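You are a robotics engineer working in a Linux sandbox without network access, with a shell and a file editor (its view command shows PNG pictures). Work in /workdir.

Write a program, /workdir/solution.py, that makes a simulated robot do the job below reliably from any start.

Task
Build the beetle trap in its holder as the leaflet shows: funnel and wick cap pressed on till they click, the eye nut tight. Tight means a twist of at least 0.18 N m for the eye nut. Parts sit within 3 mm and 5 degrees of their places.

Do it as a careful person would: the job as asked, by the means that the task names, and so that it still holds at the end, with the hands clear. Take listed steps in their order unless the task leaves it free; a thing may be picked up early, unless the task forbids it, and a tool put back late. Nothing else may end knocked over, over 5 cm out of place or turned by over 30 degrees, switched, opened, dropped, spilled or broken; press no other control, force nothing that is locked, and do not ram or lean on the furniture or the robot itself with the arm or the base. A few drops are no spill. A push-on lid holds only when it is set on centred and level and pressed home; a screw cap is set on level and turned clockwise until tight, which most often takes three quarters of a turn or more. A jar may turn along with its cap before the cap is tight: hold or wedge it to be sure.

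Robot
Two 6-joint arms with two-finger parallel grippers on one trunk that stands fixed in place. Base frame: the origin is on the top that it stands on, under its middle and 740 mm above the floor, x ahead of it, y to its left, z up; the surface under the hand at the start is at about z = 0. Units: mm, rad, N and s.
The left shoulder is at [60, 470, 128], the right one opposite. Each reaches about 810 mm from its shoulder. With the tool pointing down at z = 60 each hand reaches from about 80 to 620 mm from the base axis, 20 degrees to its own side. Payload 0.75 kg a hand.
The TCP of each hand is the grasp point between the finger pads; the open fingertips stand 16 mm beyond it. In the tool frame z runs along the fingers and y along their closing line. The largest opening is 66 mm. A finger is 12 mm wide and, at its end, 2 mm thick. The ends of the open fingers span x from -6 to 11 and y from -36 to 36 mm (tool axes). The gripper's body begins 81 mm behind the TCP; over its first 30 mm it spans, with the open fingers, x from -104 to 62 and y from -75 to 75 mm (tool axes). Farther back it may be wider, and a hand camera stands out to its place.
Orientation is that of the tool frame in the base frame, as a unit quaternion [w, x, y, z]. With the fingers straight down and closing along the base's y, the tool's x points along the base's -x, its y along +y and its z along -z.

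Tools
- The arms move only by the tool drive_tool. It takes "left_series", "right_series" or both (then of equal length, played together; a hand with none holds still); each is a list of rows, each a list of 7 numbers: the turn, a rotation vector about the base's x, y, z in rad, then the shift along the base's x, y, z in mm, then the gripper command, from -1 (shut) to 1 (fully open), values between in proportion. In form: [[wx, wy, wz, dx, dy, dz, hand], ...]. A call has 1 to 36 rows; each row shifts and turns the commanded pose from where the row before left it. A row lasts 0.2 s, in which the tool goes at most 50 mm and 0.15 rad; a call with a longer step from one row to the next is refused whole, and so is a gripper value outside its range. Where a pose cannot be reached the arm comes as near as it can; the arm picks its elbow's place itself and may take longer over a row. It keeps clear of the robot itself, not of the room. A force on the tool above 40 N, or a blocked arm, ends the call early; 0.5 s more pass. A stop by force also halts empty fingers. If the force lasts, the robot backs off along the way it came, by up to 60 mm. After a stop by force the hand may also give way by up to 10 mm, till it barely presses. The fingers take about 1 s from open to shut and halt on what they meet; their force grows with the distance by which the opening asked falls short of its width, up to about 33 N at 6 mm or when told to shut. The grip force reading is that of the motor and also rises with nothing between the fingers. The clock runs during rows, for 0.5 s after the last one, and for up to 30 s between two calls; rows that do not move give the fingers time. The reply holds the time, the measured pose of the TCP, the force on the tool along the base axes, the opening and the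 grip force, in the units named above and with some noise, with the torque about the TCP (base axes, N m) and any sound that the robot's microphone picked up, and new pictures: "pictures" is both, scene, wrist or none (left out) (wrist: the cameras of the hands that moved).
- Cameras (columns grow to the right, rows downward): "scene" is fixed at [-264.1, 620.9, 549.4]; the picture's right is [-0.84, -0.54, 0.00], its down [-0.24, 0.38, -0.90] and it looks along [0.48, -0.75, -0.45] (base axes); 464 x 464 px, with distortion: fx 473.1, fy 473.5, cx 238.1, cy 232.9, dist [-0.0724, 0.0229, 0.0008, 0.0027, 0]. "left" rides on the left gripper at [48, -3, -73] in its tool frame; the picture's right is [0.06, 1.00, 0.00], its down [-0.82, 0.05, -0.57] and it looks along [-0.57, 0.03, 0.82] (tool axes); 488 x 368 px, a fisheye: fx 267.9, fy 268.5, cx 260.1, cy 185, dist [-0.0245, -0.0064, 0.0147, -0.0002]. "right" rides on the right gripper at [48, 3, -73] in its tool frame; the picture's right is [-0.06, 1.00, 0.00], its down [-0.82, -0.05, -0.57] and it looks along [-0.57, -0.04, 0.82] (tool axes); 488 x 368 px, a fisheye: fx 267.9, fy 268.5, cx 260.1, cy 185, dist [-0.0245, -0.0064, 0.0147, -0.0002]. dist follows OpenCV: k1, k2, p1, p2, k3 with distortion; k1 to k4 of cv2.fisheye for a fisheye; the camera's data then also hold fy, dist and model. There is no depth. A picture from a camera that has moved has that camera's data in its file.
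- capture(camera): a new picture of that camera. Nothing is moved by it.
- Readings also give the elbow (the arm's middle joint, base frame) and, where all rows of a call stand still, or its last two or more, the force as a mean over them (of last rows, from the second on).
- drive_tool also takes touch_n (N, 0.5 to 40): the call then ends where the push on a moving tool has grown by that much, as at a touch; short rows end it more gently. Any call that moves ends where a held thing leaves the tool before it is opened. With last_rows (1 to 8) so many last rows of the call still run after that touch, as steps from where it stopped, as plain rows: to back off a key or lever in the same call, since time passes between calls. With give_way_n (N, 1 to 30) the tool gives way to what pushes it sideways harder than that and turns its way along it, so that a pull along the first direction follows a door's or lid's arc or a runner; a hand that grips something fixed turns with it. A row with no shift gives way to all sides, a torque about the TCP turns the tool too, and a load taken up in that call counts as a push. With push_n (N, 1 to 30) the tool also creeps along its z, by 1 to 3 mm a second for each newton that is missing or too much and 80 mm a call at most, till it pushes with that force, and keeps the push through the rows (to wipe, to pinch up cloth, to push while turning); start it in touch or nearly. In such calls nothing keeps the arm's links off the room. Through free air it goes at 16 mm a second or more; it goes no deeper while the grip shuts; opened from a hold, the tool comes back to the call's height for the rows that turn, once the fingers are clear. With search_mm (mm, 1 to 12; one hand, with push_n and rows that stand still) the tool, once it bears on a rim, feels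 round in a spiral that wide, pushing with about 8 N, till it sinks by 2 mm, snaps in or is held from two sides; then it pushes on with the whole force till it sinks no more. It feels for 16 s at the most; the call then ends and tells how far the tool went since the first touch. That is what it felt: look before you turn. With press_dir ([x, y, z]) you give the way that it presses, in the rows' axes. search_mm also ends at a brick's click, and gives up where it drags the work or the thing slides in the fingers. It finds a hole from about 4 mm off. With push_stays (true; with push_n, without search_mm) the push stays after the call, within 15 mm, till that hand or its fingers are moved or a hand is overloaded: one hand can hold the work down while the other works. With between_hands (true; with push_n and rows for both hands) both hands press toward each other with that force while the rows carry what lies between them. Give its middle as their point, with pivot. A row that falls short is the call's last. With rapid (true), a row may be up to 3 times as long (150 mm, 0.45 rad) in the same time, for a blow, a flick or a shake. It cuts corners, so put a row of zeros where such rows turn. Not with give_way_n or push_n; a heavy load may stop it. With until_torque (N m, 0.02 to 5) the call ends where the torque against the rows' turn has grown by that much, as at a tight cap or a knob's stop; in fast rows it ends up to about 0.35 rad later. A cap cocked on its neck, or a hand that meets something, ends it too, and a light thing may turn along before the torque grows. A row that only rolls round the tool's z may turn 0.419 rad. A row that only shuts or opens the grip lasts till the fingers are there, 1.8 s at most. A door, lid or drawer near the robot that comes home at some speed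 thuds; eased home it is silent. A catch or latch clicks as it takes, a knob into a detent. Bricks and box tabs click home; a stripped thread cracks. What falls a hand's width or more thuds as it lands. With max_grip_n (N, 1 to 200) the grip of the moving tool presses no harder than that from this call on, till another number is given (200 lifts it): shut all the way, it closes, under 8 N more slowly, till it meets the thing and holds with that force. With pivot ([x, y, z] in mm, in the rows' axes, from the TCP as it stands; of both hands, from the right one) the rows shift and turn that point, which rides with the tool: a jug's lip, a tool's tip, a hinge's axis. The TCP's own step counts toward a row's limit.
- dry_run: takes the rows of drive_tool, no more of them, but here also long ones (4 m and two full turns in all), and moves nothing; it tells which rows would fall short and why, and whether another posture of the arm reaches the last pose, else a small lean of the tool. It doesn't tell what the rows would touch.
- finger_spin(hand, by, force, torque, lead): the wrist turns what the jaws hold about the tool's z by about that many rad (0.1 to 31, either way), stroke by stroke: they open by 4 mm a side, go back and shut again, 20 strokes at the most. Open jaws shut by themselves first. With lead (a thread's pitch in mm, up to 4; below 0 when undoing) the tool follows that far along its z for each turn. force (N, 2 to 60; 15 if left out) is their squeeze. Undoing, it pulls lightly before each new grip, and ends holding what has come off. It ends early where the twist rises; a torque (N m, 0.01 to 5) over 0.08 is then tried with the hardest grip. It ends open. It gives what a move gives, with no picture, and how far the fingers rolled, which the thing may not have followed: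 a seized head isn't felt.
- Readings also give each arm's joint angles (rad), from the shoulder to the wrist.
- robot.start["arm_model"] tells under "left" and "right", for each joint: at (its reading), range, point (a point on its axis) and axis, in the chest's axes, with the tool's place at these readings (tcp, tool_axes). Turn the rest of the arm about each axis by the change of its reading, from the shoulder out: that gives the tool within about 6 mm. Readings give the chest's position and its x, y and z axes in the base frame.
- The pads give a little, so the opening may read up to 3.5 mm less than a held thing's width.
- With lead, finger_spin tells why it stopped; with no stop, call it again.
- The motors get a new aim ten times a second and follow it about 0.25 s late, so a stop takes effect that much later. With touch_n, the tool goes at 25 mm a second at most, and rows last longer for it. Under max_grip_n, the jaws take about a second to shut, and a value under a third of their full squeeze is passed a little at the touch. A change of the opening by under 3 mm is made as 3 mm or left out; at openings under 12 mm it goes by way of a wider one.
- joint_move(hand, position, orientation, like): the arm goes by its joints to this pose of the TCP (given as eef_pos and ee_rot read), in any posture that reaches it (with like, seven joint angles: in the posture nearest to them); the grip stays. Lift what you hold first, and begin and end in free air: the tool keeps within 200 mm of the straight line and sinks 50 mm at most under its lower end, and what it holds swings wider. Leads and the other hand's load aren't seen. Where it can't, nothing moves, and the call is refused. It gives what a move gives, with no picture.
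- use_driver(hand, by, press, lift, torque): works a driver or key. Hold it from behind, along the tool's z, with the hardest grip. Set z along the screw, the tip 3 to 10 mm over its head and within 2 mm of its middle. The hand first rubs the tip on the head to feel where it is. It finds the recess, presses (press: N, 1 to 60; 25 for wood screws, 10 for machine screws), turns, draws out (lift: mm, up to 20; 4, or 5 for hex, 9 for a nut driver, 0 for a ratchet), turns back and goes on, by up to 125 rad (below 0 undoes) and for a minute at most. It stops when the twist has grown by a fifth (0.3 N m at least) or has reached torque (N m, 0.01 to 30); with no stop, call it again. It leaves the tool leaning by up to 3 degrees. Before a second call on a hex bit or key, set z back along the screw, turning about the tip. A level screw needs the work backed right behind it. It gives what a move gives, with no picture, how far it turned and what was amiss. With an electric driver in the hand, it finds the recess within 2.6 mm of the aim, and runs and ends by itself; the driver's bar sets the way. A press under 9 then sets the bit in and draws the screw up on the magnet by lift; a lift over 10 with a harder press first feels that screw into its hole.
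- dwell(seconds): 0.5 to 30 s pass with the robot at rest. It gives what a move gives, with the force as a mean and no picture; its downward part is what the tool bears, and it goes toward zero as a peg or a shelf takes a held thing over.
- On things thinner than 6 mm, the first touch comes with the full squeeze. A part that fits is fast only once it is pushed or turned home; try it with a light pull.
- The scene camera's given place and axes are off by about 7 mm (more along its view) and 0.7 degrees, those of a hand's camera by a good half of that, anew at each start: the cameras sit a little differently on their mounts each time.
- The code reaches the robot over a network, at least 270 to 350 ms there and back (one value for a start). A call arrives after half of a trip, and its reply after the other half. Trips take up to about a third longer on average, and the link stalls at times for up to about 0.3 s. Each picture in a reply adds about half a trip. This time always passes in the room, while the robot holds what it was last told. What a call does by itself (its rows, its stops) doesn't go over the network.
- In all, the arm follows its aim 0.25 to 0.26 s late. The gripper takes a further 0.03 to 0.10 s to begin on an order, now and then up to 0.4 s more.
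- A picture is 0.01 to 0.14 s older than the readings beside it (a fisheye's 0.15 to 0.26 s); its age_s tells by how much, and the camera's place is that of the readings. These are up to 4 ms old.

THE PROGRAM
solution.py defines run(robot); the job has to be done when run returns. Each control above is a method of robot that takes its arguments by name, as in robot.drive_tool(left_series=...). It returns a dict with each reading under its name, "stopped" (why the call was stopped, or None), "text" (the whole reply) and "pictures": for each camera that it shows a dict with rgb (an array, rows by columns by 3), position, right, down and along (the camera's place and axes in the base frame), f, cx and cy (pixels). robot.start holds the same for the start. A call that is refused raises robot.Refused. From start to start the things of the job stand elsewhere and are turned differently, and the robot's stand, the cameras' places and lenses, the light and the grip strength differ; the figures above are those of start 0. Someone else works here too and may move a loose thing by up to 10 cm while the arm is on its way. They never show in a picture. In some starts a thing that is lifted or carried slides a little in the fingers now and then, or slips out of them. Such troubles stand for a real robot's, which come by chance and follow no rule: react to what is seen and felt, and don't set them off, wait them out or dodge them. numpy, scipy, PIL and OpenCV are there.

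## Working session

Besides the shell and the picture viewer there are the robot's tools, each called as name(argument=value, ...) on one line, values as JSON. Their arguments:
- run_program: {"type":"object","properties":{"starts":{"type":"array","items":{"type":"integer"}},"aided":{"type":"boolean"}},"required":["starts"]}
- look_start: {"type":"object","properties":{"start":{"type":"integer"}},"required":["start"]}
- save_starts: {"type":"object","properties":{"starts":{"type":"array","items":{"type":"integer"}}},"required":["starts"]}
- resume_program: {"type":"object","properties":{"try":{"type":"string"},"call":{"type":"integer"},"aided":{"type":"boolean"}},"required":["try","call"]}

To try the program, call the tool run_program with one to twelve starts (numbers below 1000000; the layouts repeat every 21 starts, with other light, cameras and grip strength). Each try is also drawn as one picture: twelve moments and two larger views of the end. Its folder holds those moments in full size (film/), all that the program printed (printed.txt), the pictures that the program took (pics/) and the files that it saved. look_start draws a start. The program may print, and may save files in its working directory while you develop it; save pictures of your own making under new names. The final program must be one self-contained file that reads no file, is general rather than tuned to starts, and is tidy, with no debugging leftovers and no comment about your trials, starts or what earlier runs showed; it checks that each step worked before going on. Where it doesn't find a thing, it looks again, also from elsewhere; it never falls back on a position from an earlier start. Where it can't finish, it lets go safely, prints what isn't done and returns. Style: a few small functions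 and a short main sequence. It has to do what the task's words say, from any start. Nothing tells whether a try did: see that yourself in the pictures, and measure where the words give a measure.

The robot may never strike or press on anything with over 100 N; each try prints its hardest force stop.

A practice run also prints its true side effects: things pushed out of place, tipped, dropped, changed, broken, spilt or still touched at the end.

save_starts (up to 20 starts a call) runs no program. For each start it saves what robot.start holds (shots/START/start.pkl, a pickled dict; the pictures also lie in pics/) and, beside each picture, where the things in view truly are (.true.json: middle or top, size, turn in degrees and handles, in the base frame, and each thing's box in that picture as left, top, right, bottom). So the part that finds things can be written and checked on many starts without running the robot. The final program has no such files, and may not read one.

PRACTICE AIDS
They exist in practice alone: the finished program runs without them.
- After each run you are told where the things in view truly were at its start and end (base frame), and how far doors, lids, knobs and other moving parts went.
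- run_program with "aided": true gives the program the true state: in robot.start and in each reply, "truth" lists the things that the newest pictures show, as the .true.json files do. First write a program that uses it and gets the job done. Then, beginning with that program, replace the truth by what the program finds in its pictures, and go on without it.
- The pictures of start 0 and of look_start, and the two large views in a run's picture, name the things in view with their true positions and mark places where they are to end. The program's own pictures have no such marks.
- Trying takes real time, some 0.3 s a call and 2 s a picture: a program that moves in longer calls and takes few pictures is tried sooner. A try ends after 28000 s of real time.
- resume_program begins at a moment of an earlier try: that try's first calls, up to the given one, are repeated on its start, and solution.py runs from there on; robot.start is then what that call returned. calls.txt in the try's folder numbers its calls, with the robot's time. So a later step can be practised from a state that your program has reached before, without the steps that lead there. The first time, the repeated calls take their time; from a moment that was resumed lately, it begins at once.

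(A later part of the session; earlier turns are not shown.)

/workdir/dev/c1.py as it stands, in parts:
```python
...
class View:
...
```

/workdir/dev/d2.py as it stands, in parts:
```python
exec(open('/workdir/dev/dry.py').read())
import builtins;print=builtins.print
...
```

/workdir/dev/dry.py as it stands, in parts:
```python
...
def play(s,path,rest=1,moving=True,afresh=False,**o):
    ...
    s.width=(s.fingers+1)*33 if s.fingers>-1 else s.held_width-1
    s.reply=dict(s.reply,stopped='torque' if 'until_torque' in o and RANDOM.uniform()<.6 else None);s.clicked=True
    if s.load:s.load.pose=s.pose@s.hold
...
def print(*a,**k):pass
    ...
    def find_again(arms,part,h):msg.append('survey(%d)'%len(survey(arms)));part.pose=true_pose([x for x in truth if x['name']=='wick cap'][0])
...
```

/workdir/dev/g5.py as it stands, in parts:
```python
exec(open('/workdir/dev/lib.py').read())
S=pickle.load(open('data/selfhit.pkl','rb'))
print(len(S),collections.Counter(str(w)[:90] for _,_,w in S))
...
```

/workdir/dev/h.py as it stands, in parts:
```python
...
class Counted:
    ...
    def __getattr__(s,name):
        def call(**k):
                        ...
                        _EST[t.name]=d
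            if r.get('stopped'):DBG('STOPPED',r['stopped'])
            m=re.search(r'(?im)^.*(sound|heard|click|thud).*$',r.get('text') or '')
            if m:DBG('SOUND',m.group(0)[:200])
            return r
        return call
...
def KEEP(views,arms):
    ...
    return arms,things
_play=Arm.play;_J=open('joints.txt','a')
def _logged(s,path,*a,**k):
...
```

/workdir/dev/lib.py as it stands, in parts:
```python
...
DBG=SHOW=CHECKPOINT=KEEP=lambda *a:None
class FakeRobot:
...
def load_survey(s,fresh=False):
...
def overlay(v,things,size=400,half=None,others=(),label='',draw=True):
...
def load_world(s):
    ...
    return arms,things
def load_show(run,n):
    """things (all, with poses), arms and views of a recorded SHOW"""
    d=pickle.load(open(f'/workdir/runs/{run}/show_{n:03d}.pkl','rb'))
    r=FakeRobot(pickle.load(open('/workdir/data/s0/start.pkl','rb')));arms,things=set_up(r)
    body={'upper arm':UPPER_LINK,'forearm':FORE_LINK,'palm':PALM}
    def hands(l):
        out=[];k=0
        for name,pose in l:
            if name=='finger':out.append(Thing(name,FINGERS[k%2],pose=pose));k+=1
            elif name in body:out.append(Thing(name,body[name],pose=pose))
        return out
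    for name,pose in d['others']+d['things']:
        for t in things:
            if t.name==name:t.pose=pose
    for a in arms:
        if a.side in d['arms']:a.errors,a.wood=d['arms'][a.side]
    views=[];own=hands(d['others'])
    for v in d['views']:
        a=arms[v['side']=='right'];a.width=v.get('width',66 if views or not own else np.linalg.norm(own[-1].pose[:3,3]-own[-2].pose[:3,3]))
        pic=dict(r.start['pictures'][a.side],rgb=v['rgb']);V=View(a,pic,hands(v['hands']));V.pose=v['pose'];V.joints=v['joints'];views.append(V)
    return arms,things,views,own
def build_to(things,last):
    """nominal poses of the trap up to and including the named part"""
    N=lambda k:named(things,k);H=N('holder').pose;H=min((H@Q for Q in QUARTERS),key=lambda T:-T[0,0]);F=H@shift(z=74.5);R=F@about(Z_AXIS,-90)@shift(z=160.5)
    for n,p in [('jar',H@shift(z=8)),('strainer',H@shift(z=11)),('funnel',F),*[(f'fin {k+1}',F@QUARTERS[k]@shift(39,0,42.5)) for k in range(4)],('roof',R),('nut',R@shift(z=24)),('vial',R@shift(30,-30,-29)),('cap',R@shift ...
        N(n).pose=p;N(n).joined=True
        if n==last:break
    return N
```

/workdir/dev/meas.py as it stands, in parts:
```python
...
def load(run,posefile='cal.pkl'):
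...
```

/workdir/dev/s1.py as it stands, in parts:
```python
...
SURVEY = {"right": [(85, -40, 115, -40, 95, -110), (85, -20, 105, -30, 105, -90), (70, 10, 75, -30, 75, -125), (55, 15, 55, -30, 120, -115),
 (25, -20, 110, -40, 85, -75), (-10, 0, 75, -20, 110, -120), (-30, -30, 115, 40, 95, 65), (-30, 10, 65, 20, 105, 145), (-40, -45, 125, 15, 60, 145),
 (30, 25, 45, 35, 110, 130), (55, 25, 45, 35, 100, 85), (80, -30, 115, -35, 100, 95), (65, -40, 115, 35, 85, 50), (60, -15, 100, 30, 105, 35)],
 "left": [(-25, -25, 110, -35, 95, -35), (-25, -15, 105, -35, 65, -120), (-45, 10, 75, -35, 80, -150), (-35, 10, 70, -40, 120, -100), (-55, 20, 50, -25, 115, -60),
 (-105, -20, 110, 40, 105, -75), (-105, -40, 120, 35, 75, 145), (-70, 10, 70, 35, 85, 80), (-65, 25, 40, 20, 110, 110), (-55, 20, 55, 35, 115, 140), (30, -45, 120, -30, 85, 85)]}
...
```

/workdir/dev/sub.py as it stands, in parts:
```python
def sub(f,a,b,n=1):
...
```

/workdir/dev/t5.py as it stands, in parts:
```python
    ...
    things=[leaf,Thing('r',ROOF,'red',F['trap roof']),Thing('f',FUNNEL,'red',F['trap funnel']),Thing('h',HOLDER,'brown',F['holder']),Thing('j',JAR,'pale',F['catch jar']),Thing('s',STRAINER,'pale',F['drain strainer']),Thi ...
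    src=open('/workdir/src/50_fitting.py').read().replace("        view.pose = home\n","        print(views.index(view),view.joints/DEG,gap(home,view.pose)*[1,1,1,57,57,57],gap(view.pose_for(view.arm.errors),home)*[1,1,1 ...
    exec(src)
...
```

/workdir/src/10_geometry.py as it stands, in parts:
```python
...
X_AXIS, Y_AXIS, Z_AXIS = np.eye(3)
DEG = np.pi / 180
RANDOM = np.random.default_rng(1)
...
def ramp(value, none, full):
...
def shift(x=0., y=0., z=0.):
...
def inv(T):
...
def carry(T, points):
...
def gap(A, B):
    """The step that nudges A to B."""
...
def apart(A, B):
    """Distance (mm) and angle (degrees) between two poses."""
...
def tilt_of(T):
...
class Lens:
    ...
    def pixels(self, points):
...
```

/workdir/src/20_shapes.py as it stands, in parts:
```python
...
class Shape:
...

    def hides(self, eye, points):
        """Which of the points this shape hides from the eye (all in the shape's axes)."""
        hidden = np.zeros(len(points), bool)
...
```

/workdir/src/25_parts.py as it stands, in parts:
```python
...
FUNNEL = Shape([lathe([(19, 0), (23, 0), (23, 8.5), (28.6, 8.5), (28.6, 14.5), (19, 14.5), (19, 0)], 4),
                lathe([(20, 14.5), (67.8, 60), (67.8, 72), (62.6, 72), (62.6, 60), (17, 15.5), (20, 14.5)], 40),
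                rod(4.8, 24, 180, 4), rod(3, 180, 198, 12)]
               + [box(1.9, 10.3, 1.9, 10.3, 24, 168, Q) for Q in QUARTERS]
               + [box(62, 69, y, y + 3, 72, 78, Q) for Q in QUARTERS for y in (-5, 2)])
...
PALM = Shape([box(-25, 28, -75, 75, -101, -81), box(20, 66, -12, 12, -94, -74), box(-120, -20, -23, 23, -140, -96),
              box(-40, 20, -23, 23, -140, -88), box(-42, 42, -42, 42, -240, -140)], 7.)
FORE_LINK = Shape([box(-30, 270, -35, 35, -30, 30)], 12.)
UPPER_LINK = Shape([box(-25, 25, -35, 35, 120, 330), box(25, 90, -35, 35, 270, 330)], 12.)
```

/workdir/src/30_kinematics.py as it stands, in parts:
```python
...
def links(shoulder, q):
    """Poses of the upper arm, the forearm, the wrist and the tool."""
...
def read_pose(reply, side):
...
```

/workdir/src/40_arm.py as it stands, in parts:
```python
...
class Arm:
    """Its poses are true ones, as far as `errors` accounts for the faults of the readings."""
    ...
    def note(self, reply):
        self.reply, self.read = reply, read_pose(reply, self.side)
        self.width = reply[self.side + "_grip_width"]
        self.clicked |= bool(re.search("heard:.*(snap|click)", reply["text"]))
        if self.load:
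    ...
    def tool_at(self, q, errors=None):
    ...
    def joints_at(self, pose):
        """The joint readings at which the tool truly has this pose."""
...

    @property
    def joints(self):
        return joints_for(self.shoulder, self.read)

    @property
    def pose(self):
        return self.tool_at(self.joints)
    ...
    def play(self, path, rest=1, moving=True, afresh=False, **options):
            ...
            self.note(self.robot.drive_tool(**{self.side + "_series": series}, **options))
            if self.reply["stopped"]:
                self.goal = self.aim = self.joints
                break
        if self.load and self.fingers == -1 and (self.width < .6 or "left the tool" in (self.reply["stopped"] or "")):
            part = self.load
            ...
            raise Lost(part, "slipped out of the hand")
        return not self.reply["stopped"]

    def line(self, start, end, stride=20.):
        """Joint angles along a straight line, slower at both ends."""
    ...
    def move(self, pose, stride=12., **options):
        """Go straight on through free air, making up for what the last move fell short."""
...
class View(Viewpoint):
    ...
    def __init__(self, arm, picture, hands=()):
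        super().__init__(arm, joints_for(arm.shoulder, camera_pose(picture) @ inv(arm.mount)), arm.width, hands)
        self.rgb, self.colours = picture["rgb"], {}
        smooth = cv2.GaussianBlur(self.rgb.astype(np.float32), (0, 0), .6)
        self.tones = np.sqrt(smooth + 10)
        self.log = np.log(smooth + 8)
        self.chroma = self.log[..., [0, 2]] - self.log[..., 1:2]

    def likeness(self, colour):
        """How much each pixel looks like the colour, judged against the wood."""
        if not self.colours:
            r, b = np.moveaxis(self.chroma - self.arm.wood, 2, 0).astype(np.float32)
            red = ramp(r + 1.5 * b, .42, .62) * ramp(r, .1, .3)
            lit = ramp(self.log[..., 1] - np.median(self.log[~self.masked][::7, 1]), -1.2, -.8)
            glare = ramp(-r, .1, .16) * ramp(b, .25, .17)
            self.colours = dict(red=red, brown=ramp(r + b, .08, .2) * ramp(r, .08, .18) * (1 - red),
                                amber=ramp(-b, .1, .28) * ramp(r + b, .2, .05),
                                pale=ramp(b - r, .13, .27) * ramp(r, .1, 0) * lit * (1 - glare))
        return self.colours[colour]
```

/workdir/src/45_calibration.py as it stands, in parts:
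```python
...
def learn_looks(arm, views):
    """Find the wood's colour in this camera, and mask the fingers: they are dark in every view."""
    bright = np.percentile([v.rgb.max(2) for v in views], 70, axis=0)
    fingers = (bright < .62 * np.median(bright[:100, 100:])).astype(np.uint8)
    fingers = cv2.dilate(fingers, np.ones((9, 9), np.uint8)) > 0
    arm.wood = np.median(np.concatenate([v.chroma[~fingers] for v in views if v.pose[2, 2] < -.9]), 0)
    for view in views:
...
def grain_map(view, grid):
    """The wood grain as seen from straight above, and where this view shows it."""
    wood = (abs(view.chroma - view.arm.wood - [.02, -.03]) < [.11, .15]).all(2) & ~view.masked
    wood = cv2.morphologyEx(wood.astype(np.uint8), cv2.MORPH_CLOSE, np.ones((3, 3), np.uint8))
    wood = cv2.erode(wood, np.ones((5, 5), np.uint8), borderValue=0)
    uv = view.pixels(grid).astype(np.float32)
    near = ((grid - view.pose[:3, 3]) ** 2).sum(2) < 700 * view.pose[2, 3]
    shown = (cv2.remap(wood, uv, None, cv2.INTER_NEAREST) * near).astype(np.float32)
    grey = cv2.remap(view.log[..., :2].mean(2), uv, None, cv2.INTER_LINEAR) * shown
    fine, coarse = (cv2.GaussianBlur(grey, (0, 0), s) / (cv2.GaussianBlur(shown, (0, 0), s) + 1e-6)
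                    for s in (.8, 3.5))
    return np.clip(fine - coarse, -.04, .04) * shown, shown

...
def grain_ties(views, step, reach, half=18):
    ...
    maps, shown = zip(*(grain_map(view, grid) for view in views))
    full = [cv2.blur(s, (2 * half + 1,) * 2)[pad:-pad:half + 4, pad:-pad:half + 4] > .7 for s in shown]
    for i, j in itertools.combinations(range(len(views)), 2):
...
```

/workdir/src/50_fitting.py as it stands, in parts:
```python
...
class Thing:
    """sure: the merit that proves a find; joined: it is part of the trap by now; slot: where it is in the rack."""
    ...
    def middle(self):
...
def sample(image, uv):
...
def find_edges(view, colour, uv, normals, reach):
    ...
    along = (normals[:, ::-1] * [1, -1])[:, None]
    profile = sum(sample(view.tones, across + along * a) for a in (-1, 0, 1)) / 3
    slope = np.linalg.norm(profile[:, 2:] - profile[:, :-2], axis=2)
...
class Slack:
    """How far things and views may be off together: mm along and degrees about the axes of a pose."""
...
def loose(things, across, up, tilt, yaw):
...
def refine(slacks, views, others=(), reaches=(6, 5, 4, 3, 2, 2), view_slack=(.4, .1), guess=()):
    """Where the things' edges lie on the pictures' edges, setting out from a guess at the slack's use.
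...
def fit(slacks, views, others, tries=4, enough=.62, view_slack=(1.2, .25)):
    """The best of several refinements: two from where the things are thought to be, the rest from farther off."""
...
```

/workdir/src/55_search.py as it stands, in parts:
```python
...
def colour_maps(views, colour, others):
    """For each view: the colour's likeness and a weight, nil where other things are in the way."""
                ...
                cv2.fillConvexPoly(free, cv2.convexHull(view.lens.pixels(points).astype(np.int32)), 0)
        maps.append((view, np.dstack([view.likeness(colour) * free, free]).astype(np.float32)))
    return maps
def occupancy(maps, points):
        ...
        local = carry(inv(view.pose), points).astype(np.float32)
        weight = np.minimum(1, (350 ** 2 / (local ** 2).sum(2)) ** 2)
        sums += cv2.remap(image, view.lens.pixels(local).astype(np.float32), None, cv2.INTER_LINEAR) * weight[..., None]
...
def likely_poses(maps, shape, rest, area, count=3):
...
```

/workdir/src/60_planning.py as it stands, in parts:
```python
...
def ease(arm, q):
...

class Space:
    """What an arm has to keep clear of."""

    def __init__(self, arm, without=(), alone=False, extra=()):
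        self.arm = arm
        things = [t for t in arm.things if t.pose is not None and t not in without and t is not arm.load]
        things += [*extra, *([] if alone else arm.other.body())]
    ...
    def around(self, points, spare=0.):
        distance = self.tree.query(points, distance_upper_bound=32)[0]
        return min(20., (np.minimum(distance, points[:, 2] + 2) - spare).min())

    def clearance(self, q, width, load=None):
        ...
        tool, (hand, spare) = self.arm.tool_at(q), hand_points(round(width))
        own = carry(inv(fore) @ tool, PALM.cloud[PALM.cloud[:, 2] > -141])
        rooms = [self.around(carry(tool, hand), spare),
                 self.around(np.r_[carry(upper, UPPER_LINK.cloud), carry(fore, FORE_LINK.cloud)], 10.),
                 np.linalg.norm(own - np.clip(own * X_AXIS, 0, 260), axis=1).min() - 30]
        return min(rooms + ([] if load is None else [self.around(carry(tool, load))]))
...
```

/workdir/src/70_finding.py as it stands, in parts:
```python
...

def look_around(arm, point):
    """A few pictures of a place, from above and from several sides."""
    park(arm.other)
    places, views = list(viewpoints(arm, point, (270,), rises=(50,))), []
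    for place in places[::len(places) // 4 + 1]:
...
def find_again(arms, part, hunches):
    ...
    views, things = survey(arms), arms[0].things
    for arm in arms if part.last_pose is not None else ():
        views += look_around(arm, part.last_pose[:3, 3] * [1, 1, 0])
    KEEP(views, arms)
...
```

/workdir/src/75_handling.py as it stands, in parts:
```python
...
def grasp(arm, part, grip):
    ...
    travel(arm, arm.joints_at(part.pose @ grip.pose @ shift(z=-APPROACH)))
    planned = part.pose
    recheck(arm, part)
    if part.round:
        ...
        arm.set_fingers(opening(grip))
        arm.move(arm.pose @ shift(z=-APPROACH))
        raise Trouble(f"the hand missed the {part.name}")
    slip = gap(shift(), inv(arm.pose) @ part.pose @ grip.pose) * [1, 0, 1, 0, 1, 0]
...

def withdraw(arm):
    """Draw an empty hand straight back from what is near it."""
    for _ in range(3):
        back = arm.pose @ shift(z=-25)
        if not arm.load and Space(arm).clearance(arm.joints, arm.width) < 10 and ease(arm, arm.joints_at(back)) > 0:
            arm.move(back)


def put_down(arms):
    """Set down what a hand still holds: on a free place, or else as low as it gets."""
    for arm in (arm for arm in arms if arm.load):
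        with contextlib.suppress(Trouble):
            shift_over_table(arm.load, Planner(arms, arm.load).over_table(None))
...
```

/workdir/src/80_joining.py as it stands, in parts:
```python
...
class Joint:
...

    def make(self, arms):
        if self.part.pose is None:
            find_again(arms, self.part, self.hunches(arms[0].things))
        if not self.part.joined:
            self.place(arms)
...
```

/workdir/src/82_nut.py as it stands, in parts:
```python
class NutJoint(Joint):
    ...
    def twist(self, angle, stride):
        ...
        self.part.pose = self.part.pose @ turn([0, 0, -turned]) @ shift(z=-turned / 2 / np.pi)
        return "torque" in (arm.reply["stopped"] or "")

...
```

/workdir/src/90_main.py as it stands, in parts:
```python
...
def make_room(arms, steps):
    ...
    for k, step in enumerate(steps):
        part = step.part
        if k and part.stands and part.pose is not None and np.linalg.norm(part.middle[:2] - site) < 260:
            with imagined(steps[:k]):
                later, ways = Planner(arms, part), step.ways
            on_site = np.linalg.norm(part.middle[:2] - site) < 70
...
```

```bash
cd /workdir && export OMP_NUM_THREADS=1 OPENBLAS_NUM_THREADS=1 && python - <<'E'
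s=open('dev/lib.py').read()
a=s.index('def load_show');b=s.index('def build_to')
s=s[:a]+'''def load_show(run,n):
    """arms, kit things, views, and the record (with slacks, others rebuilt) of a recorded fit or KEEP"""
    d=pickle.load(open(f'/workdir/runs/{run}/show_{n:03d}.pkl','rb'))
    f=f'/workdir/runs/{run}/start.pkl'
    r=FakeRobot(pickle.load(open(f if os.path.exists(f) else '/workdir/data/s0/start.pkl','rb')));arms,things=set_up(r)
    ck=glob.glob(f'/workdir/runs/{run}/ck_*.pkl')
    if ck and not os.path.exists(f):
        for a,x in zip(arms,pickle.load(open(ck[0],'rb'))['arms']):a.lens.__dict__=x['lens'];a.mount=x['mount']
    def T(t):
        name,shape,colour,pose=t
        for k in things:
            if k.name==name and k.pose is None or k.name==name and not isinstance(k,Part):k.pose=pose;return k
        return Thing(name,eval(shape) if shape else None,colour,pose)
    al=[T(t) for t in d['things']]
    for a in arms:
        if a.side in d['arms']:a.errors,a.wood=d['arms'][a.side]
    views=[]
    for v in d['views']:
        a=arms[v['side']=='right']
        V=View(a,dict(r.start['pictures'][a.side],rgb=v['rgb']),[Thing(t[0],eval(t[1]),None,t[3]) for t in v['hands']]);V.pose=v['pose'];V.joints=v['joints'];V.masked=v['masked'];views.append(V)
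    mem=[*al,*views];d['all']=al
    if 'slacks' in d:
        S=[]
        for m,axes,sizes in d['slacks']:
            k=Slack([mem[i] for i in m],axes,0,0);k.sizes=sizes;S.append(k)
        d['slacks']=S;d['others']=[al[i] for i in d['others']];d['result']={mem[i]:p for i,p in d['result'].items()}
    return arms,things,views,d
'''+s[b:]
open('dev/lib.py','w').write(s)
E
cat > dev/k1.py <<'E'
exec(open('/workdir/dev/lib.py').read())
for n in (11,13):
    arms,things,views,d=load_show('033_start29',n)
    part=named(things,'funnel');others=known(things,part)
    maps=colour_maps(views,'red',others)
    area=around(np.array([186,-295,0]),170)
    tries=sorted((f for rest in part.rests+part.falls for f in likely_poses(maps,part.shape,rest,area)),key=lambda f:-f[0])
    ims=[]
    for score,pose in tries[:4]:
        trial=Thing('f',FUNNEL,'red',pose);V=facing(views,trial.middle)
        r=refine([loose([trial],6,.5,.5,10)],V,others)
        r2=fit([loose([trial],6,.5,.5,10),Slack([trial],trial.pose,0,(0,0,25))],V,others)
        print(n,round(score,2),pose[:3,3],tilt_of(pose).round(),r.support[trial],r2.support[trial],gap(shift(),inv(pose)@r2.poses[trial])[3:]/DEG)
        if not ims:
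            trial.pose=r.poses[trial]
            for v in V[:4]:ims.append(overlay(v,[trial],others=others))
            cv2.imwrite(f'm{n}.png',np.hstack(ims))
    print(d['truth']['trap funnel'])
cv2.imwrite('m.png',np.vstack([cv2.imread('m11.png'),cv2.imread('m13.png')]))
E
python dev/k1.py
```

```text
11 0.43 [ 196.88 -257.83    0.  ] 0.0 0.18955672328574782 0.2237123968111402 [ -1.58   2.67 -47.07]
11 0.42 [ 183.81 -293.38   19.53] 54.0 0.21348475412526788 0.323220007896086 [-0.69  5.5   4.25]
11 0.42 [ 186.43 -212.78   93.14] 117.0 0.16039297344566014 0.18330934261138812 [ 1.26 -1.52 10.67]
11 0.41 [ 207.8  -267.01    0.  ] 0.0 0.17821441491889284 0.19961282436700264 [2.39 1.19 2.13]
(208, [{'name': 'trap funnel', 'centre': [215.0, -218.0, 78.0], 'size': [136.0, 136.0, 198.0], 'yaw': -103.0, 'tilt': 53, 'foot_top_z': [-36.0, 192.0]}])
13 0.47 [ 187.29 -298.22   19.53] 54.0 0.6427539363875573 0.7197522800086525 [-0.76  1.27  0.78]
13 0.44 [ 170.55 -213.34   19.53] 54.0 0.17844346656469126 0.1932456584029067 [ 1.26  0.91 38.02]
13 0.42 [ 211.44 -248.77    0.  ] 0.0 0.18002193158152235 0.18173580462301772 [0.01 0.21 0.38]
13 0.41 [ 208.36 -239.21    0.  ] 0.0 0.18205068132373947 0.2046653299219886 [ 0.72  0.17 23.92]
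(262, [{'name': 'trap funnel', 'centre': [215.0, -218.0, 77.0], 'size': [136.0, 136.0, 198.0], 'yaw': -107.0, 'tilt': 54, 'foot_top_z': [-36.0, 190.0]}])
```

View /workdir/m.png

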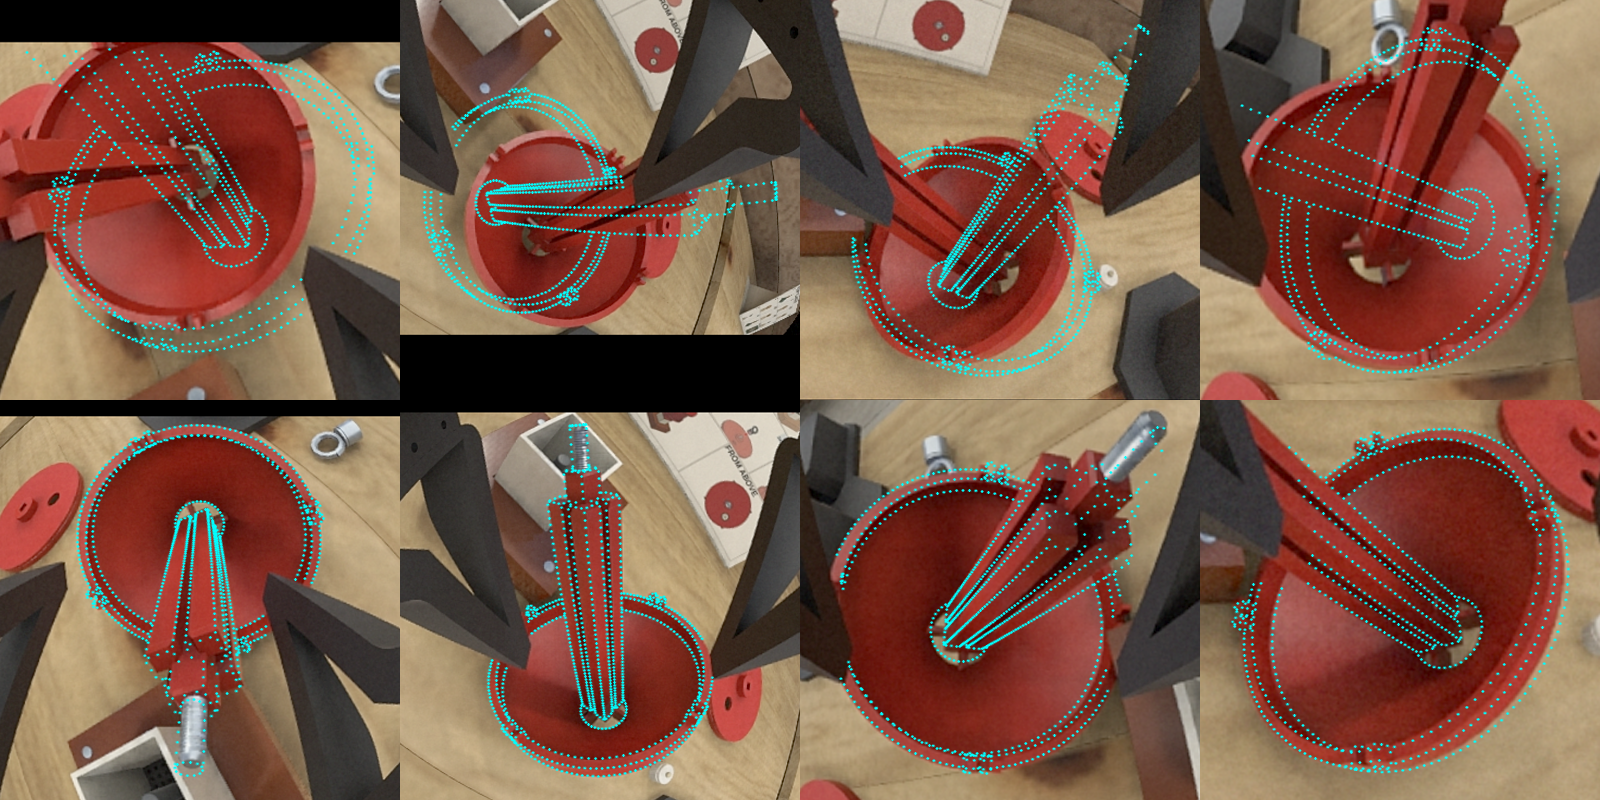

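```bash
cd /workdir && python - <<'E'
import pickle
f=open('runs/033_start29/truth.pkl','rb');out=[]
try:
    while 1:
        n,tr,_=pickle.load(f)
        for t in tr:
            if t['name']=='trap funnel' and n<285:out.append('%d:%d,%d,y%d'%(n,*t['centre'][:2],t['yaw']))
except EOFError:pass
print(' '.join(out))
E
```

```text
5:197,-283,y-76 7:197,-283,y-76 9:197,-283,y-76 11:197,-283,y-76 13:197,-283,y-76 15:197,-283,y-76 18:197,-283,y-76 20:197,-283,y-76 22:197,-283,y-76 24:197,-283,y-76 27:197,-283,y-76 29:197,-283,y-76 31:197,-283,y-76 33:197,-283,y-76 35:197,-283,y-76 37:197,-283,y-76 39:197,-283,y-76 41:197,-283,y-76 43:197,-283,y-76 45:197,-283,y-76 48:197,-283,y-76 50:197,-283,y-76 52:197,-283,y-76 54:197,-283,y-76 56:197,-283,y-76 59:197,-283,y-76 68:197,-283,y-76 70:197,-283,y-76 74:197,-283,y-76 85:197,-283,y-76 87:197,-283,y-76 91:197,-283,y-76 100:197,-283,y-76 109:197,-283,y-76 118:197,-283,y-76 121:197,-283,y-76 124:197,-283,y-76 140:197,-283,y-76 143:197,-283,y-76 148:197,-283,y-76 158:195,-233,y-82 160:195,-233,y-82 162:195,-233,y-82 164:195,-233,y-82 167:195,-233,y-82 169:195,-233,y-82 171:195,-233,y-82 174:195,-233,y-82 176:195,-233,y-82 178:195,-233,y-82 181:195,-233,y-82 183:195,-233,y-82 186:195,-233,y-82 188:195,-233,y-82 190:195,-233,y-82 194:195,-233,y-82 196:221,-253,y-111 198:205,-271,y-95 202:215,-218,y-103 204:215,-218,y-103 206:215,-218,y-103 208:215,-218,y-103 211:215,-218,y-103 213:215,-218,y-103 215:215,-218,y-103 217:215,-218,y-103 220:215,-218,y-103 222:215,-218,y-103 224:215,-218,y-103 227:215,-218,y-103 229:215,-218,y-103 231:215,-218,y-103 234:215,-218,y-103 236:215,-218,y-103 239:215,-218,y-103 241:215,-218,y-103 243:215,-218,y-103 247:215,-218,y-103 250:214,-220,y-106 252:214,-220,y-106 256:215,-218,y-107 258:215,-218,y-107 260:215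,-218,y-107 262:215,-218,y-107 266:215,-218,y-107 275:289,-140,y1 277:289,-140,y1 280:289,-140,y1
```

```bash
cd /workdir && cp -r src /tmp/src_bak3 && export OMP_NUM_THREADS=1 OPENBLAS_NUM_THREADS=1 && cat dev/sub.py && python - <<'E'
import sys;sys.path.insert(0,'dev')
from sub import sub
import inspect
sub('40_arm','''        self.rgb, self.colours = picture["rgb"], {}
        smooth = cv2.GaussianBlur(self.rgb.astype(np.float32), (0, 0), .6)
        self.tones = np.sqrt(smooth + 10)
        self.log = np.log(smooth + 8)
        self.chroma = self.log[..., [0, 2]] - self.log[..., 1:2]

    def likeness(self, colour):
        """How much each pixel looks like the colour, judged against the wood."""
        if not self.colours:
            r, b = np.moveaxis(self.chroma - self.arm.wood, 2, 0).astype(np.float32)
            red = ramp(r + 1.5 * b, .42, .62) * ramp(r, .1, .3)
            lit = ramp(self.log[..., 1] - np.median(self.log[~self.masked][::7, 1]), -1.2, -.8)
            glare = ramp(-r, .1, .16) * ramp(b, .25, .17)
            self.colours = dict(red=red, brown=ramp(r + b, .08, .2) * ramp(r, .08, .18) * (1 - red),
                                amber=ramp(-b, .1, .28) * ramp(r + b, .2, .05),
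                                pale=ramp(b - r, .13, .27) * ramp(r, .1, 0) * lit * (1 - glare))
        return self.colours[colour]
''','''        self.rgb = picture["rgb"]

    def smoothed(self):
        return cv2.GaussianBlur(self.rgb.astype(np.float32), (0, 0), .6)

    def light_and_chroma(self):
        log = np.log(self.smoothed() + 8)
        return log[..., 1], log[..., [0, 2]] - log[..., 1:2]

    @functools.lru_cache(8)
    def tones(self):
        return np.sqrt(self.smoothed() + 10)

    @functools.lru_cache(12)
    def likeness(self, colour):
        """How much each pixel looks like the colour, judged against the wood."""
        light, chroma = self.light_and_chroma()
        r, b = np.moveaxis(chroma - self.arm.wood, 2, 0).astype(np.float32)
        if colour == "amber":
            return ramp(-b, .1, .28) * ramp(r + b, .2, .05)
        if colour == "pale":
            lit = ramp(light - np.median(light[~self.masked][::7]), -1.2, -.8)
            glare = ramp(-r, .1, .16) * ramp(b, .25, .17)
            return ramp(b - r, .13, .27) * ramp(r, .1, 0) * lit * (1 - glare)
        red = ramp(r + 1.5 * b, .42, .62) * ramp(r, .1, .3)
        return red if colour == "red" else ramp(r + b, .08, .2) * ramp(r, .08, .18) * (1 - red)
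''')
sub('50_fitting','sample(view.tones, across','sample(view.tones(), across')
sub('45_calibration','''    bright = np.percentile([v.rgb.max(2) for v in views], 70, axis=0)''','''    bright = np.percentile([view.rgb.max(2) for view in views], 70, axis=0)''')
sub('45_calibration','''    arm.wood = np.median(np.concatenate([v.chroma[~fingers] for v in views if v.pose[2, 2] < -.9]), 0)''',
'''    from_above = [view.light_and_chroma()[1][~fingers] for view in views if view.pose[2, 2] < -.9]
    arm.wood = np.median(np.concatenate(from_above), 0)''')
sub('45_calibration','''    wood = (abs(view.chroma - view.arm.wood''','''    light, chroma = view.light_and_chroma()
    wood = (abs(chroma - view.arm.wood''')
sub('45_calibration','''    uv = view.pixels(grid).astype(np.float32)
    near = ((grid - view.pose[:3, 3]) ** 2).sum(2) < 700 * view.pose[2, 3]''','''    uv = np.concatenate([view.pixels(rows) for rows in np.array_split(grid, 16)], dtype=np.float32)
    near = ((grid - np.float32(view.pose[:3, 3])) ** 2).sum(2) < 700 * view.pose[2, 3]''')
sub('45_calibration','''cv2.remap(view.log[..., :2].mean(2), uv,''','''cv2.remap(light + chroma[..., 0] / 2, uv,''')
sub('45_calibration','''-.04, .04) * shown, shown''','''-.04, .04) * shown, shown > 0''')
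sub('45_calibration','''cv2.blur(s, (2 * half + 1,) * 2)''','''cv2.blur(np.float32(s), (2 * half + 1,) * 2)''')
sub('55_search','''        maps.append((view, np.dstack([view.likeness(colour) * free, free]).astype(np.float32)))''','''        maps.append((view, np.uint8(255 * np.dstack([view.likeness(colour) * free, free]))))''')
sub('55_search','''        weight = np.minimum(1, (350 ** 2 / (local ** 2).sum(2)) ** 2)''','''        weight = np.minimum(1, (350 ** 2 / (local ** 2).sum(2)) ** 2) / 255''')
# stops by reach
sub('40_arm','''            if self.reply["stopped"]:
                self.goal = self.aim = self.joints
                break
        if self.load and self.fingers == -1 and (self.width < .6 or "left the tool" in (self.reply["stopped"] or "")):''','''            if self.stop:
                self.goal = self.aim = self.joints
                break
        if self.load and self.fingers == -1 and (self.width < .6 or "left the tool" in self.stop):''')
sub('40_arm','''        return not self.reply["stopped"]''','''        return not self.stop''')
sub('40_arm','''        self.reply, self.read = reply, read_pose(reply, self.side)
        self.width = reply[self.side + "_grip_width"]
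''','''        self.read, self.width = read_pose(reply, self.side), reply[self.side + "_grip_width"]
        self.stop = reply.get("stopped") or "".join(re.findall("out of reach", reply["text"]))
''')
sub('82_nut','''"torque" in (arm.reply["stopped"] or "")''','''"torque" in arm.stop''')
# own foot
sub('60_planning','''        own = carry(inv(fore) @ tool, PALM.cloud[PALM.cloud[:, 2] > -141])
        rooms = [self.around(carry(tool, hand), spare),
                 self.around(np.r_[carry(upper, UPPER_LINK.cloud), carry(fore, FORE_LINK.cloud)], 10.),
                 np.linalg.norm(own - np.clip(own * X_AXIS, 0, 260), axis=1).min() - 30]''','''        hand, palm = carry(tool, hand), carry(inv(fore) @ tool, PALM.cloud[PALM.cloud[:, 2] > -141])
        rooms = [self.around(hand, spare),
                 self.around(np.r_[carry(upper, UPPER_LINK.cloud), carry(fore, FORE_LINK.cloud)], 10.),
                 off_axis(palm, X_AXIS, 260) - 30, off_axis(self.arm.shoulder - hand, Z_AXIS, 128) - 116]''')
sub('60_planning','''class Space:
    """What an arm has to keep clear of."""
''','''def off_axis(points, axis, length):
    """The least distance of the points from the first stretch of an axis."""
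    return np.linalg.norm(points - np.clip(points * axis, 0, length), axis=1).min()


class Space:
    """What an arm has to keep clear of. A lost part may stand anywhere, so it raises the floor."""
''')
sub('60_planning','''        self.arm = arm
        things = [t for t in arm.things''','''        self.arm, self.floor = arm, max([0.] + [1.5 * t.shape.radius for t in arm.things if t.sought])
        things = [t for t in arm.things''')
sub('60_planning','''points[:, 2] + 2) - spare''','''points[:, 2] + 2 - self.floor) - spare''')
E
grep -n "\.reply" src/*.py dev/h.py | cut -c1-140
```

```text
def sub(f,a,b,n=1):
    f='/workdir/src/'+f if '/' not in f else f
    s=open(f).read();assert s.count(a)>=1,(f,a);open(f,'w').write(s.replace(a,b) if n==0 else s.replace(a,b,n))
src/40_arm.py:41:        self.reply, self.read = reply, read_pose(reply, self.side)
src/40_arm.py:109:            if self.reply["stopped"]:
src/40_arm.py:112:        if self.load and self.fingers == -1 and (self.width < .6 or "left the tool" in (self.reply["stopped"] or "")):
src/40_arm.py:116:        return not self.reply["stopped"]
src/75_handling.py:175:    DBG("grip", part.name, arm.width, grip.width, arm.reply[arm.side + "_gripper_force"])
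src/80_joining.py:125:            DBG("press", force, gap(shift(), self.offset), arm.reply[arm.side + "_wrist_force"])
src/80_joining.py:129:        DBG("relaxed", gap(shift(), self.offset), arm.reply[arm.side + "_wrist_force"])
src/82_nut.py:40:        DBG("twist", turned / DEG, gap(arm.tool_at(self.stand()), arm.pose)[:3], arm.reply[arm.side + "_torque"][2], arm.re
src/82_nut.py:42:        return "torque" in (arm.reply["stopped"] or "")
src/82_nut.py:52:        DBG("grip", arm.width, gap(arm.tool_at(self.stand()), arm.pose), arm.reply[arm.side + "_torque"][2], arm.reply[arm.
dev/h.py:76:    pickle.dump(st,open('ck_%s.pkl'%tag,'wb'));DBG('CHECKPOINT',tag,'t=%d real=%d cpu=%d'%(arms[1].reply['t'],time.time()-_T0,tiTraceback (most recent call last):
  File "<stdin>", line 4, in <module>
  File "/workdir/dev/sub.py", line 3, in sub
    s=open(f).read();assert s.count(a)>=1,(f,a);open(f,'w').write(s.replace(a,b) if n==0 else s.replace(a,b,n))
      ~~~~^^^
FileNotFoundError: [Errno 2] No such file or directory: '/workdir/src/40_arm'
```

```bash
cd /workdir && sed -i "s|f='/workdir/src/'+f if '/' not in f else f|f='/workdir/src/'+f+'.py'*(not f.endswith('.py')) if '/' not in f else f|" dev/sub.py; ls -t /tmp/bash_jobs.*/ | head -3; d=$(ls -td /tmp/bash_jobs.*/* | sed -n 2p); ls $d
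```

```text
ec17f9ab72c0
3877c2806308
pid
rc
stderr
stdout
waiter
```

```bash
cd /workdir && export OMP_NUM_THREADS=1 OPENBLAS_NUM_THREADS=1 && cat > /tmp/e1.py <<'E'
import sys;sys.path.insert(0,'dev')
from sub import sub
s=open('src/40_arm.py').read();a=s.index('        self.rgb, self.colours = picture')
open('src/40_arm.py','w').write(s[:a]+'''        self.rgb = picture["rgb"]

    def smoothed(self):
        return cv2.GaussianBlur(self.rgb.astype(np.float32), (0, 0), .6)

    def light_and_chroma(self):
        log = np.log(self.smoothed() + 8)
        return log[..., 1], log[..., [0, 2]] - log[..., 1:2]

    @functools.lru_cache(8)
    def tones(self):
        return np.sqrt(self.smoothed() + 10)

    @functools.lru_cache(12)
    def likeness(self, colour):
        """How much each pixel looks like the colour, judged against the wood."""
        light, chroma = self.light_and_chroma()
        r, b = np.moveaxis(chroma - self.arm.wood, 2, 0).astype(np.float32)
        if colour == "amber":
            return ramp(-b, .1, .28) * ramp(r + b, .2, .05)
        if colour == "pale":
            lit = ramp(light - np.median(light[~self.masked][::7]), -1.2, -.8)
            glare = ramp(-r, .1, .16) * ramp(b, .25, .17)
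            return ramp(b - r, .13, .27) * ramp(r, .1, 0) * lit * (1 - glare)
        red = ramp(r + 1.5 * b, .42, .62) * ramp(r, .1, .3)
        return red if colour == "red" else ramp(r + b, .08, .2) * ramp(r, .08, .18) * (1 - red)
''')
sub('50_fitting','sample(view.tones, across','sample(view.tones(), across')
sub('45_calibration','''    arm.wood = np.median(np.concatenate([v.chroma[~fingers] for v in views if v.pose[2, 2] < -.9]), 0)''',
'''    from_above = [view.light_and_chroma()[1][~fingers] for view in views if view.pose[2, 2] < -.9]
    arm.wood = np.median(np.concatenate(from_above), 0)''')
sub('45_calibration','''    wood = (abs(view.chroma - view.arm.wood''','''    light, chroma = view.light_and_chroma()
    wood = (abs(chroma - view.arm.wood''')
sub('45_calibration','''    uv = view.pixels(grid).astype(np.float32)
    near = ((grid - view.pose[:3, 3]) ** 2)''','''    uv = np.concatenate([view.pixels(rows) for rows in np.array_split(grid, 16)], dtype=np.float32)
    near = ((grid - np.float32(view.pose[:3, 3])) ** 2)''')
sub('45_calibration','''cv2.remap(view.log[..., :2].mean(2), uv,''','''cv2.remap(light + chroma[..., 0] / 2, uv,''')
sub('45_calibration','''-.04, .04) * shown, shown''','''-.04, .04) * shown, shown > 0''')
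sub('45_calibration','''cv2.blur(s, (2 * half + 1,) * 2)''','''cv2.blur(np.float32(s), (2 * half + 1,) * 2)''')
sub('55_search','''np.dstack([view.likeness(colour) * free, free]).astype(np.float32)))''','''np.uint8(255 * np.dstack([view.likeness(colour) * free, free]))))''')
sub('55_search','''(local ** 2).sum(2)) ** 2)''','''(local ** 2).sum(2)) ** 2) / 255''')
sub('40_arm','''            if self.reply["stopped"]:''','''            if self.stop:''')
sub('40_arm','''in (self.reply["stopped"] or "")):''','''in self.stop):''')
sub('40_arm','''        return not self.reply["stopped"]''','''        return not self.stop''')
sub('40_arm','''        self.reply, self.read = reply, read_pose(reply, self.side)
        self.width = reply[self.side + "_grip_width"]
''','''        self.read, self.width = read_pose(reply, self.side), reply[self.side + "_grip_width"]
        self.stop = reply.get("stopped") or "".join(re.findall("out of reach", reply["text"]))
''')
sub('82_nut','''"torque" in (arm.reply["stopped"] or "")''','''"torque" in arm.stop''')
sub('60_planning','''        own = carry(inv(fore) @ tool, PALM.cloud[PALM.cloud[:, 2] > -141])
        rooms = [self.around(carry(tool, hand), spare),''','''        hand, palm = carry(tool, hand), carry(inv(fore) @ tool, PALM.cloud[PALM.cloud[:, 2] > -141])
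        rooms = [self.around(hand, spare),''')
sub('60_planning','''np.linalg.norm(own - np.clip(own * X_AXIS, 0, 260), axis=1).min() - 30]''','''off_axis(palm, X_AXIS, 260) - 30, off_axis(self.arm.shoulder - hand, Z_AXIS, 128) - 116]''')
sub('60_planning','''class Space:
    """What an arm has to keep clear of."""
''','''def off_axis(points, axis, length):
    """The least distance of the points from the first stretch of an axis."""
    return np.linalg.norm(points - np.clip(points * axis, 0, length), axis=1).min()


class Space:
    """What an arm has to keep clear of. A lost part may stand anywhere, so it raises the floor."""
''')
sub('60_planning','''        self.arm = arm
        things = [t for t in arm.things''','''        self.arm, self.floor = arm, max([0.] + [np.ptp(t.shape.points[:, 2]) for t in arm.things if t.lost])
        things = [t for t in arm.things''')
sub('60_planning','''points[:, 2] + 2) - spare''','''points[:, 2] + 2 - self.floor) - spare''')
sub('50_fitting','''    def hides(self, eye, points):
        local''','''    @property
    def lost(self):
        return self.pose is None and self.last_pose is not None

    def hides(self, eye, points):
        local''')
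sub('dev/h.py','''_play=Arm.play;''','''_note=Arm.note
def _noted(s,r):s.reply=r;_note(s,r)
Arm.note=_noted
_play=Arm.play;''')
sub('dev/h.py','''            if r.get('stopped'):DBG('STOPPED',r['stopped'])
''','''            if r.get('stopped'):DBG('STOPPED',r['stopped'])
            m=re.search(r'(?m)^.*out of reach.*$',r.get('text') or '')
            if m:DBG('REACH',m.group(0)[55:200])
''')
E
python /tmp/e1.py && cat > /tmp/t1.py <<'E'
import resource
exec(open('/workdir/dev/lib.py').read())
R=lambda:resource.getrusage(0).ru_maxrss//1024
print('import',R())
t=time.time();arms,views,truth=load_survey(2,True);print('calib',R(),time.time()-t)
_,things=set_up(arms[0].robot);find_all(views,things);print('find',R(),time.time()-t,[t.name for t in things if t.pose is None])
for a in arms:print([int(carry(a.tool_at(np.array(q)*DEG),hand_points(66)[0])[:,2].min()) for q in SURVEY[a.side]],carry(a.tool_at(PARKED),hand_points(66)[0])[:,2].min())
E
python /tmp/t1.py
```

```text
import 87
calib 241 7.675593852996826
find 241 26.69713830947876 []
[259, 275, 255, 290, 286, 253, 285, 280, 294, 271, 275] 261.46158400282116
[309, 268, 266, 306, 255, 295, 267, 278, 275, 286, 294, 259, 290, 262] 260.1135187736079
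```

```bash
cd /workdir && export OMP_NUM_THREADS=1 OPENBLAS_NUM_THREADS=1 && cat > /tmp/e2.py <<'E'
import sys;sys.path.insert(0,'dev')
from sub import sub
sub('45_calibration','''    return np.clip(fine - coarse, -.04, .04) * shown, shown > 0''','''    return np.uint8(128.5 + 3000 * np.clip(fine - coarse, -.04, .04) * shown), shown > 0''')
sub('60_planning','''    """What an arm has to keep clear of. A lost part may stand anywhere, so it raises the floor."""''','''    """What an arm has to keep clear of. A lost part may stand anywhere, so the hand does not sink to its height."""''')
sub('60_planning','''        self.arm, self.floor = arm, max([0.] + [np.ptp(t.shape.points[:, 2]) for t in arm.things if t.lost])
''','''        lowest = carry(arm.pose, hand_points(round(arm.width))[0])[:, 2].min() - 20
        self.arm, self.floor = arm, max([0.] + [min(lowest, np.ptp(t.shape.points[:, 2])) for t in arm.things if t.lost])
''')
sub('70_finding','''def look_around(arm, point):
    """A few pictures of a place, from above and from several sides."""
    park(arm.other)
    places, views = list(viewpoints(arm, point, (270,), rises=(50,))), []''','''def look_around(arm, part):
    """A few pictures of the part's last place, from above and from several sides."""
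    park(arm.other)
    point, distance = part.last_pose[:3, 3] * [1, 1, 0], 220 + 2 * part.shape.radius
    places, views = list(viewpoints(arm, point, (distance,), rises=(55,))), []''')
sub('70_finding','''    for arm in arms if part.last_pose is not None else ():
        views += look_around(arm, part.last_pose[:3, 3] * [1, 1, 0])''','''    for arm in arms if part.lost else ():
        views += look_around(arm, part)''')
sub('75_handling','''        arm.move(arm.pose @ shift(z=-APPROACH))
        raise''','''        arm.move(part.pose @ grip.pose @ shift(z=-APPROACH))
        part.grips = [g._replace(cost=g.cost + 2 * (apart(g.pose, planned_grip)[1] < 25)) for g in part.grips]
        raise''')
sub('75_handling','''    planned = part.pose
''','''    planned, planned_grip = part.pose, grip.pose
''')
s=open('src/75_handling.py').read();a=s.index('def withdraw');b=s.index('def put_down')
open('src/75_handling.py','w').write(s[:a]+'''def withdraw(arm):
    """Draw an empty hand straight back from what is near it, and then up, as far as there is room."""
    for step in range(0 if arm.load else 7):
        space = Space(arm)
        now = space.clearance(arm.joints, arm.width)
        pose = arm.pose @ shift(z=-25) if now < 10 and step < 3 else shift(z=35) @ arm.pose
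        q = arm.joints_at(pose)
        if (now < 10 or pose[2, 3] < 260) and ease(arm, q) > 0 and space.clearance(q, arm.width) > min(10, now - 1):
            arm.move(pose)


'''+s[b:])
sub('80_joining','''    def make(self, arms):
        if self.part.pose is None:
            find_again(arms, self.part, self.hunches(arms[0].things))
''','''    def locate(self, arms):
        if self.part.pose is None:
            find_again(arms, self.part, self.hunches(arms[0].things))

    def make(self, arms):
        self.locate(arms)
''')
sub('90_main','''        part = step.part
        if k and''','''        part = step.part
        if part.lost:
            step.locate(arms)
        if k and''')
sub('dev/dry.py','''s.reply=dict(s.reply,stopped='torque' if 'until_torque' in o and RANDOM.uniform()<.6 else None)''','''s.reply=s.robot.start;s.stop='torque' if 'until_torque' in o and RANDOM.uniform()<.6 else ""''')
E
python /tmp/e2.py && python /tmp/t1.py | head -3 && (python dev/dry.py "(8,)" & python dev/dry.py "(10,)"; wait)
```

```text
import 87
calib 202 7.684299945831299
find 202 26.138699531555176 []
10 table(via R) jar:L15 str:R0 fun:R30 fin1:L86>R49>L54>R25 fin2:L15 fin3:L25 fin4:L9>R5 roo:R20 !!no hand can bring the nut to its place !!no hand can bring the nut to its place !!no hand can bring the nut to its place FAILED calls 313 cpu 133
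8 jar:R0 table(str L) str:R20 fun:R15 fin1:R25 fin2:L25 fin3:L27>R5 fin4:L62>R5 roo:R0 table(nut R) nut:R80 via:R0 cap:R30 calls 423 cpu 157
```

```bash
cd /workdir && export OMP_NUM_THREADS=1 OPENBLAS_NUM_THREADS=1 && cat > /tmp/t2.py <<'E'
exec(open('/workdir/dev/lib.py').read())
for s in eval(sys.argv[1]):
    arms,things=load_world(s);steps=leaflet_steps(things);out=[]
    for name,last,k in (('nut','roof',8),('vial','nut',9),('cap','vial',10)):
        part=named(things,name)
        if part.pose is None:continue
        p0=part.pose;build_to(things,last);part.pose=p0;t=time.time()
        P=Planner(arms,part);ways=steps[k].ways
        m=P.best(part.pose,ways);n_pick=len(list(P.moves(part.pose,None)));n_place=len({id(m.grip) for *_,m in P.moves(None,ways)}) if name=='nut' else -1
        out.append('%s(%d,%d,t%d) %s pick%d place%d %ds'%(name,*part.middle[:2],tilt_of(part.pose),'direct' if m else 'table%d/4'%sum(bool(P.over_table(ways)) for _ in range(4)),n_pick,n_place,time.time()-t))
    print(s,named(things,'holder').pose[:2,3].round(),*out,flush=True)
E
python /tmp/t2.py "range(0,21,2)" & python /tmp/t2.py "range(1,21,2)"; wait
```

```text
0 [284. -39.] nut(260,-268,t103) direct pick20 place48 10s vial(356,202,t0) direct pick69 place-1 14s cap(197,-329,t0) direct pick52 place-1 11s
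1 [241. -93.] nut(-31,-316,t103) direct pick11 place54 12s vial(90,-77,t0) direct pick26 place-1 16s cap(231,-386,t0) direct pick35 place-1 16s
2 [ 298. -140.] nut(474,-286,t103) direct pick27 place56 11s vial(113,-18,t0) direct pick78 place-1 15s cap(170,-319,t0) direct pick23 place-1 18s
3 [291. -42.] nut(407,-203,t104) table4/4 pick10 place48 15s vial(372,-3,t0) direct pick6 place-1 13s cap(150,-349,t0) direct pick11 place-1 14s
5 [ 290. -143.] nut(144,-240,t103) direct pick7 place56 12s vial(168,105,t0) direct pick82 place-1 16s cap(231,-600,t0) direct pick64 place-1 16s
4 [ 292. -138.] nut(334,-325,t104) direct pick27 place56 13s vial(409,57,t0) table4/4 pick48 place-1 31s cap(412,-355,t0) direct pick63 place-1 17s
6 [ 292. -140.] nut(172,-325,t103) direct pick7 place56 12s vial(455,-175,t0) direct pick30 place-1 17s cap(196,-564,t0) direct pick18 place-1 17s
7 [286. -39.] nut(364,-71,t103) table0/4 pick0 place48 50s vial(286,105,t0) direct pick37 place-1 16s cap(181,-100,t0) direct pick17 place-1 15s
8 [ 288. -144.] nut(46,-299,t103) table4/4 pick2 place58 37s vial(154,-85,t0) direct pick36 place-1 18s cap(175,-401,t0) direct pick2 place-1 22s
9 [ 289. -139.] nut(266,-318,t103) direct pick20 place58 12s vial(142,227,t0) direct pick77 place-1 17s cap(233,-236,t0) direct pick11 place-1 22s
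11 [ 189. -139.] nut(111,-309,t103) table0/4 pick0 place58 57s vial(172,25,t0) table4/4 pick44 place-1 43s cap(149,-606,t0) direct pick14 place-1 23s
10 [293. -42.] nut(113,-332,t103) table0/4 pick0 place48 54s vial(276,-48,t0) table0/4 pick0 place-1 94s
13 [ 284. -139.] nut(217,-487,t104) table0/4 pick0 place56 53s vial(288,-32,t0) direct pick18 place-1 18s cap(307,-394,t0) direct pick75 place-1 19s
Still running in the background as job /tmp/bash_jobs.1000/79ca2e7e65b3 (pid 8393).
```

```bash
cd /workdir && kill -- -$(cat /tmp/bash_jobs.1000/79ca2e7e65b3/pid); cat /tmp/bash_jobs.1000/79ca2e7e65b3/stdout | tail -n +14; cat dev/y3.py; export OMP_NUM_THREADS=1 OPENBLAS_NUM_THREADS=1 && cat > dev/g6.py <<'E'
exec(open('/workdir/dev/lib.py').read())
S=pickle.load(open('data/selfhit.pkl','rb'))
im=np.full((800,1600,3),255,np.uint8)
for fail in (0,1):
  for side,q,w in S:
    if bool(w)!=fail:continue
    T=links(np.zeros(3),q)[3]
    for k,back in enumerate((0,-100)):
        p=carry(T,(0,0,back));r=np.hypot(*p[:2])
        cv2.circle(im,(int(800*k+20+2*r),int(500-2*p[2])),4 if fail else 1,(0,0,255) if fail else (160,100,0),-1)
for k in (0,1):
    for r in range(0,400,50):cv2.line(im,(800*k+20+2*r,0),(800*k+20+2*r,800),(200,200,200));cv2.putText(im,str(r),(800*k+22+2*r,15),0,.5,(0,0,0))
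    for z in range(-150,250,50):cv2.line(im,(800*k,500-2*z),(800*k+800,500-2*z),(200,200,200));cv2.putText(im,str(z),(800*k,498-2*z),0,.5,(0,0,0))
cv2.imwrite('m.png',im)
E
python dev/g6.py
```

```text
15 [ 293. -140.] nut(242,-220,t103) table0/4 pick0 place54 49s vial(162,52,t0) direct pick85 place-1 17s cap(355,-577,t0) direct pick84 place-1 17s
def run(robot):
    try:
        robot=Counted(robot);arms,things=set_up(robot);rng=np.random.default_rng(START());out=[]
        for a in arms:a.glide(shift(z=max(0.,300-a.pose[2,3]))@a.pose)
        for a in arms[::-1]:a.play(swing(a.goal,PARKED))
        while len(out)<700:
            a=arms[len(out)%2];k=rng.uniform()
            c=a.shoulder[:2] if k<.45 else np.zeros(2) if k<.8 else np.array([250,0])
            p=np.r_[c+rng.uniform([-120,-260],[300,260]),rng.uniform(10,380)]
            T=frame(rng.normal(size=3),rng.normal(size=3)*.8-Z_AXIS,p);q=joints_for(a.shoulder,T)
            if ease(a,q)<0 or slant(T)>120:continue
            qs=np.linspace(a.aim,q,33);qs=qs[[6,11,14,*range(16,33)]];T=links(a.shoulder,a.aim)[3];rows=[]
            for q in qs:
                N=links(a.shoulder,q)[3];rows.append([*map(float,np.roll(gap(T,N),3)),1.]);T=N
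            try:out.append((a.side,qs,robot.dry_run(**{a.side+'_series':rows})['text']))
            except robot.Refused:pass
        pickle.dump(out,open('dry.pkl','wb'))
    except Exception:DBG(traceback.format_exc())
```

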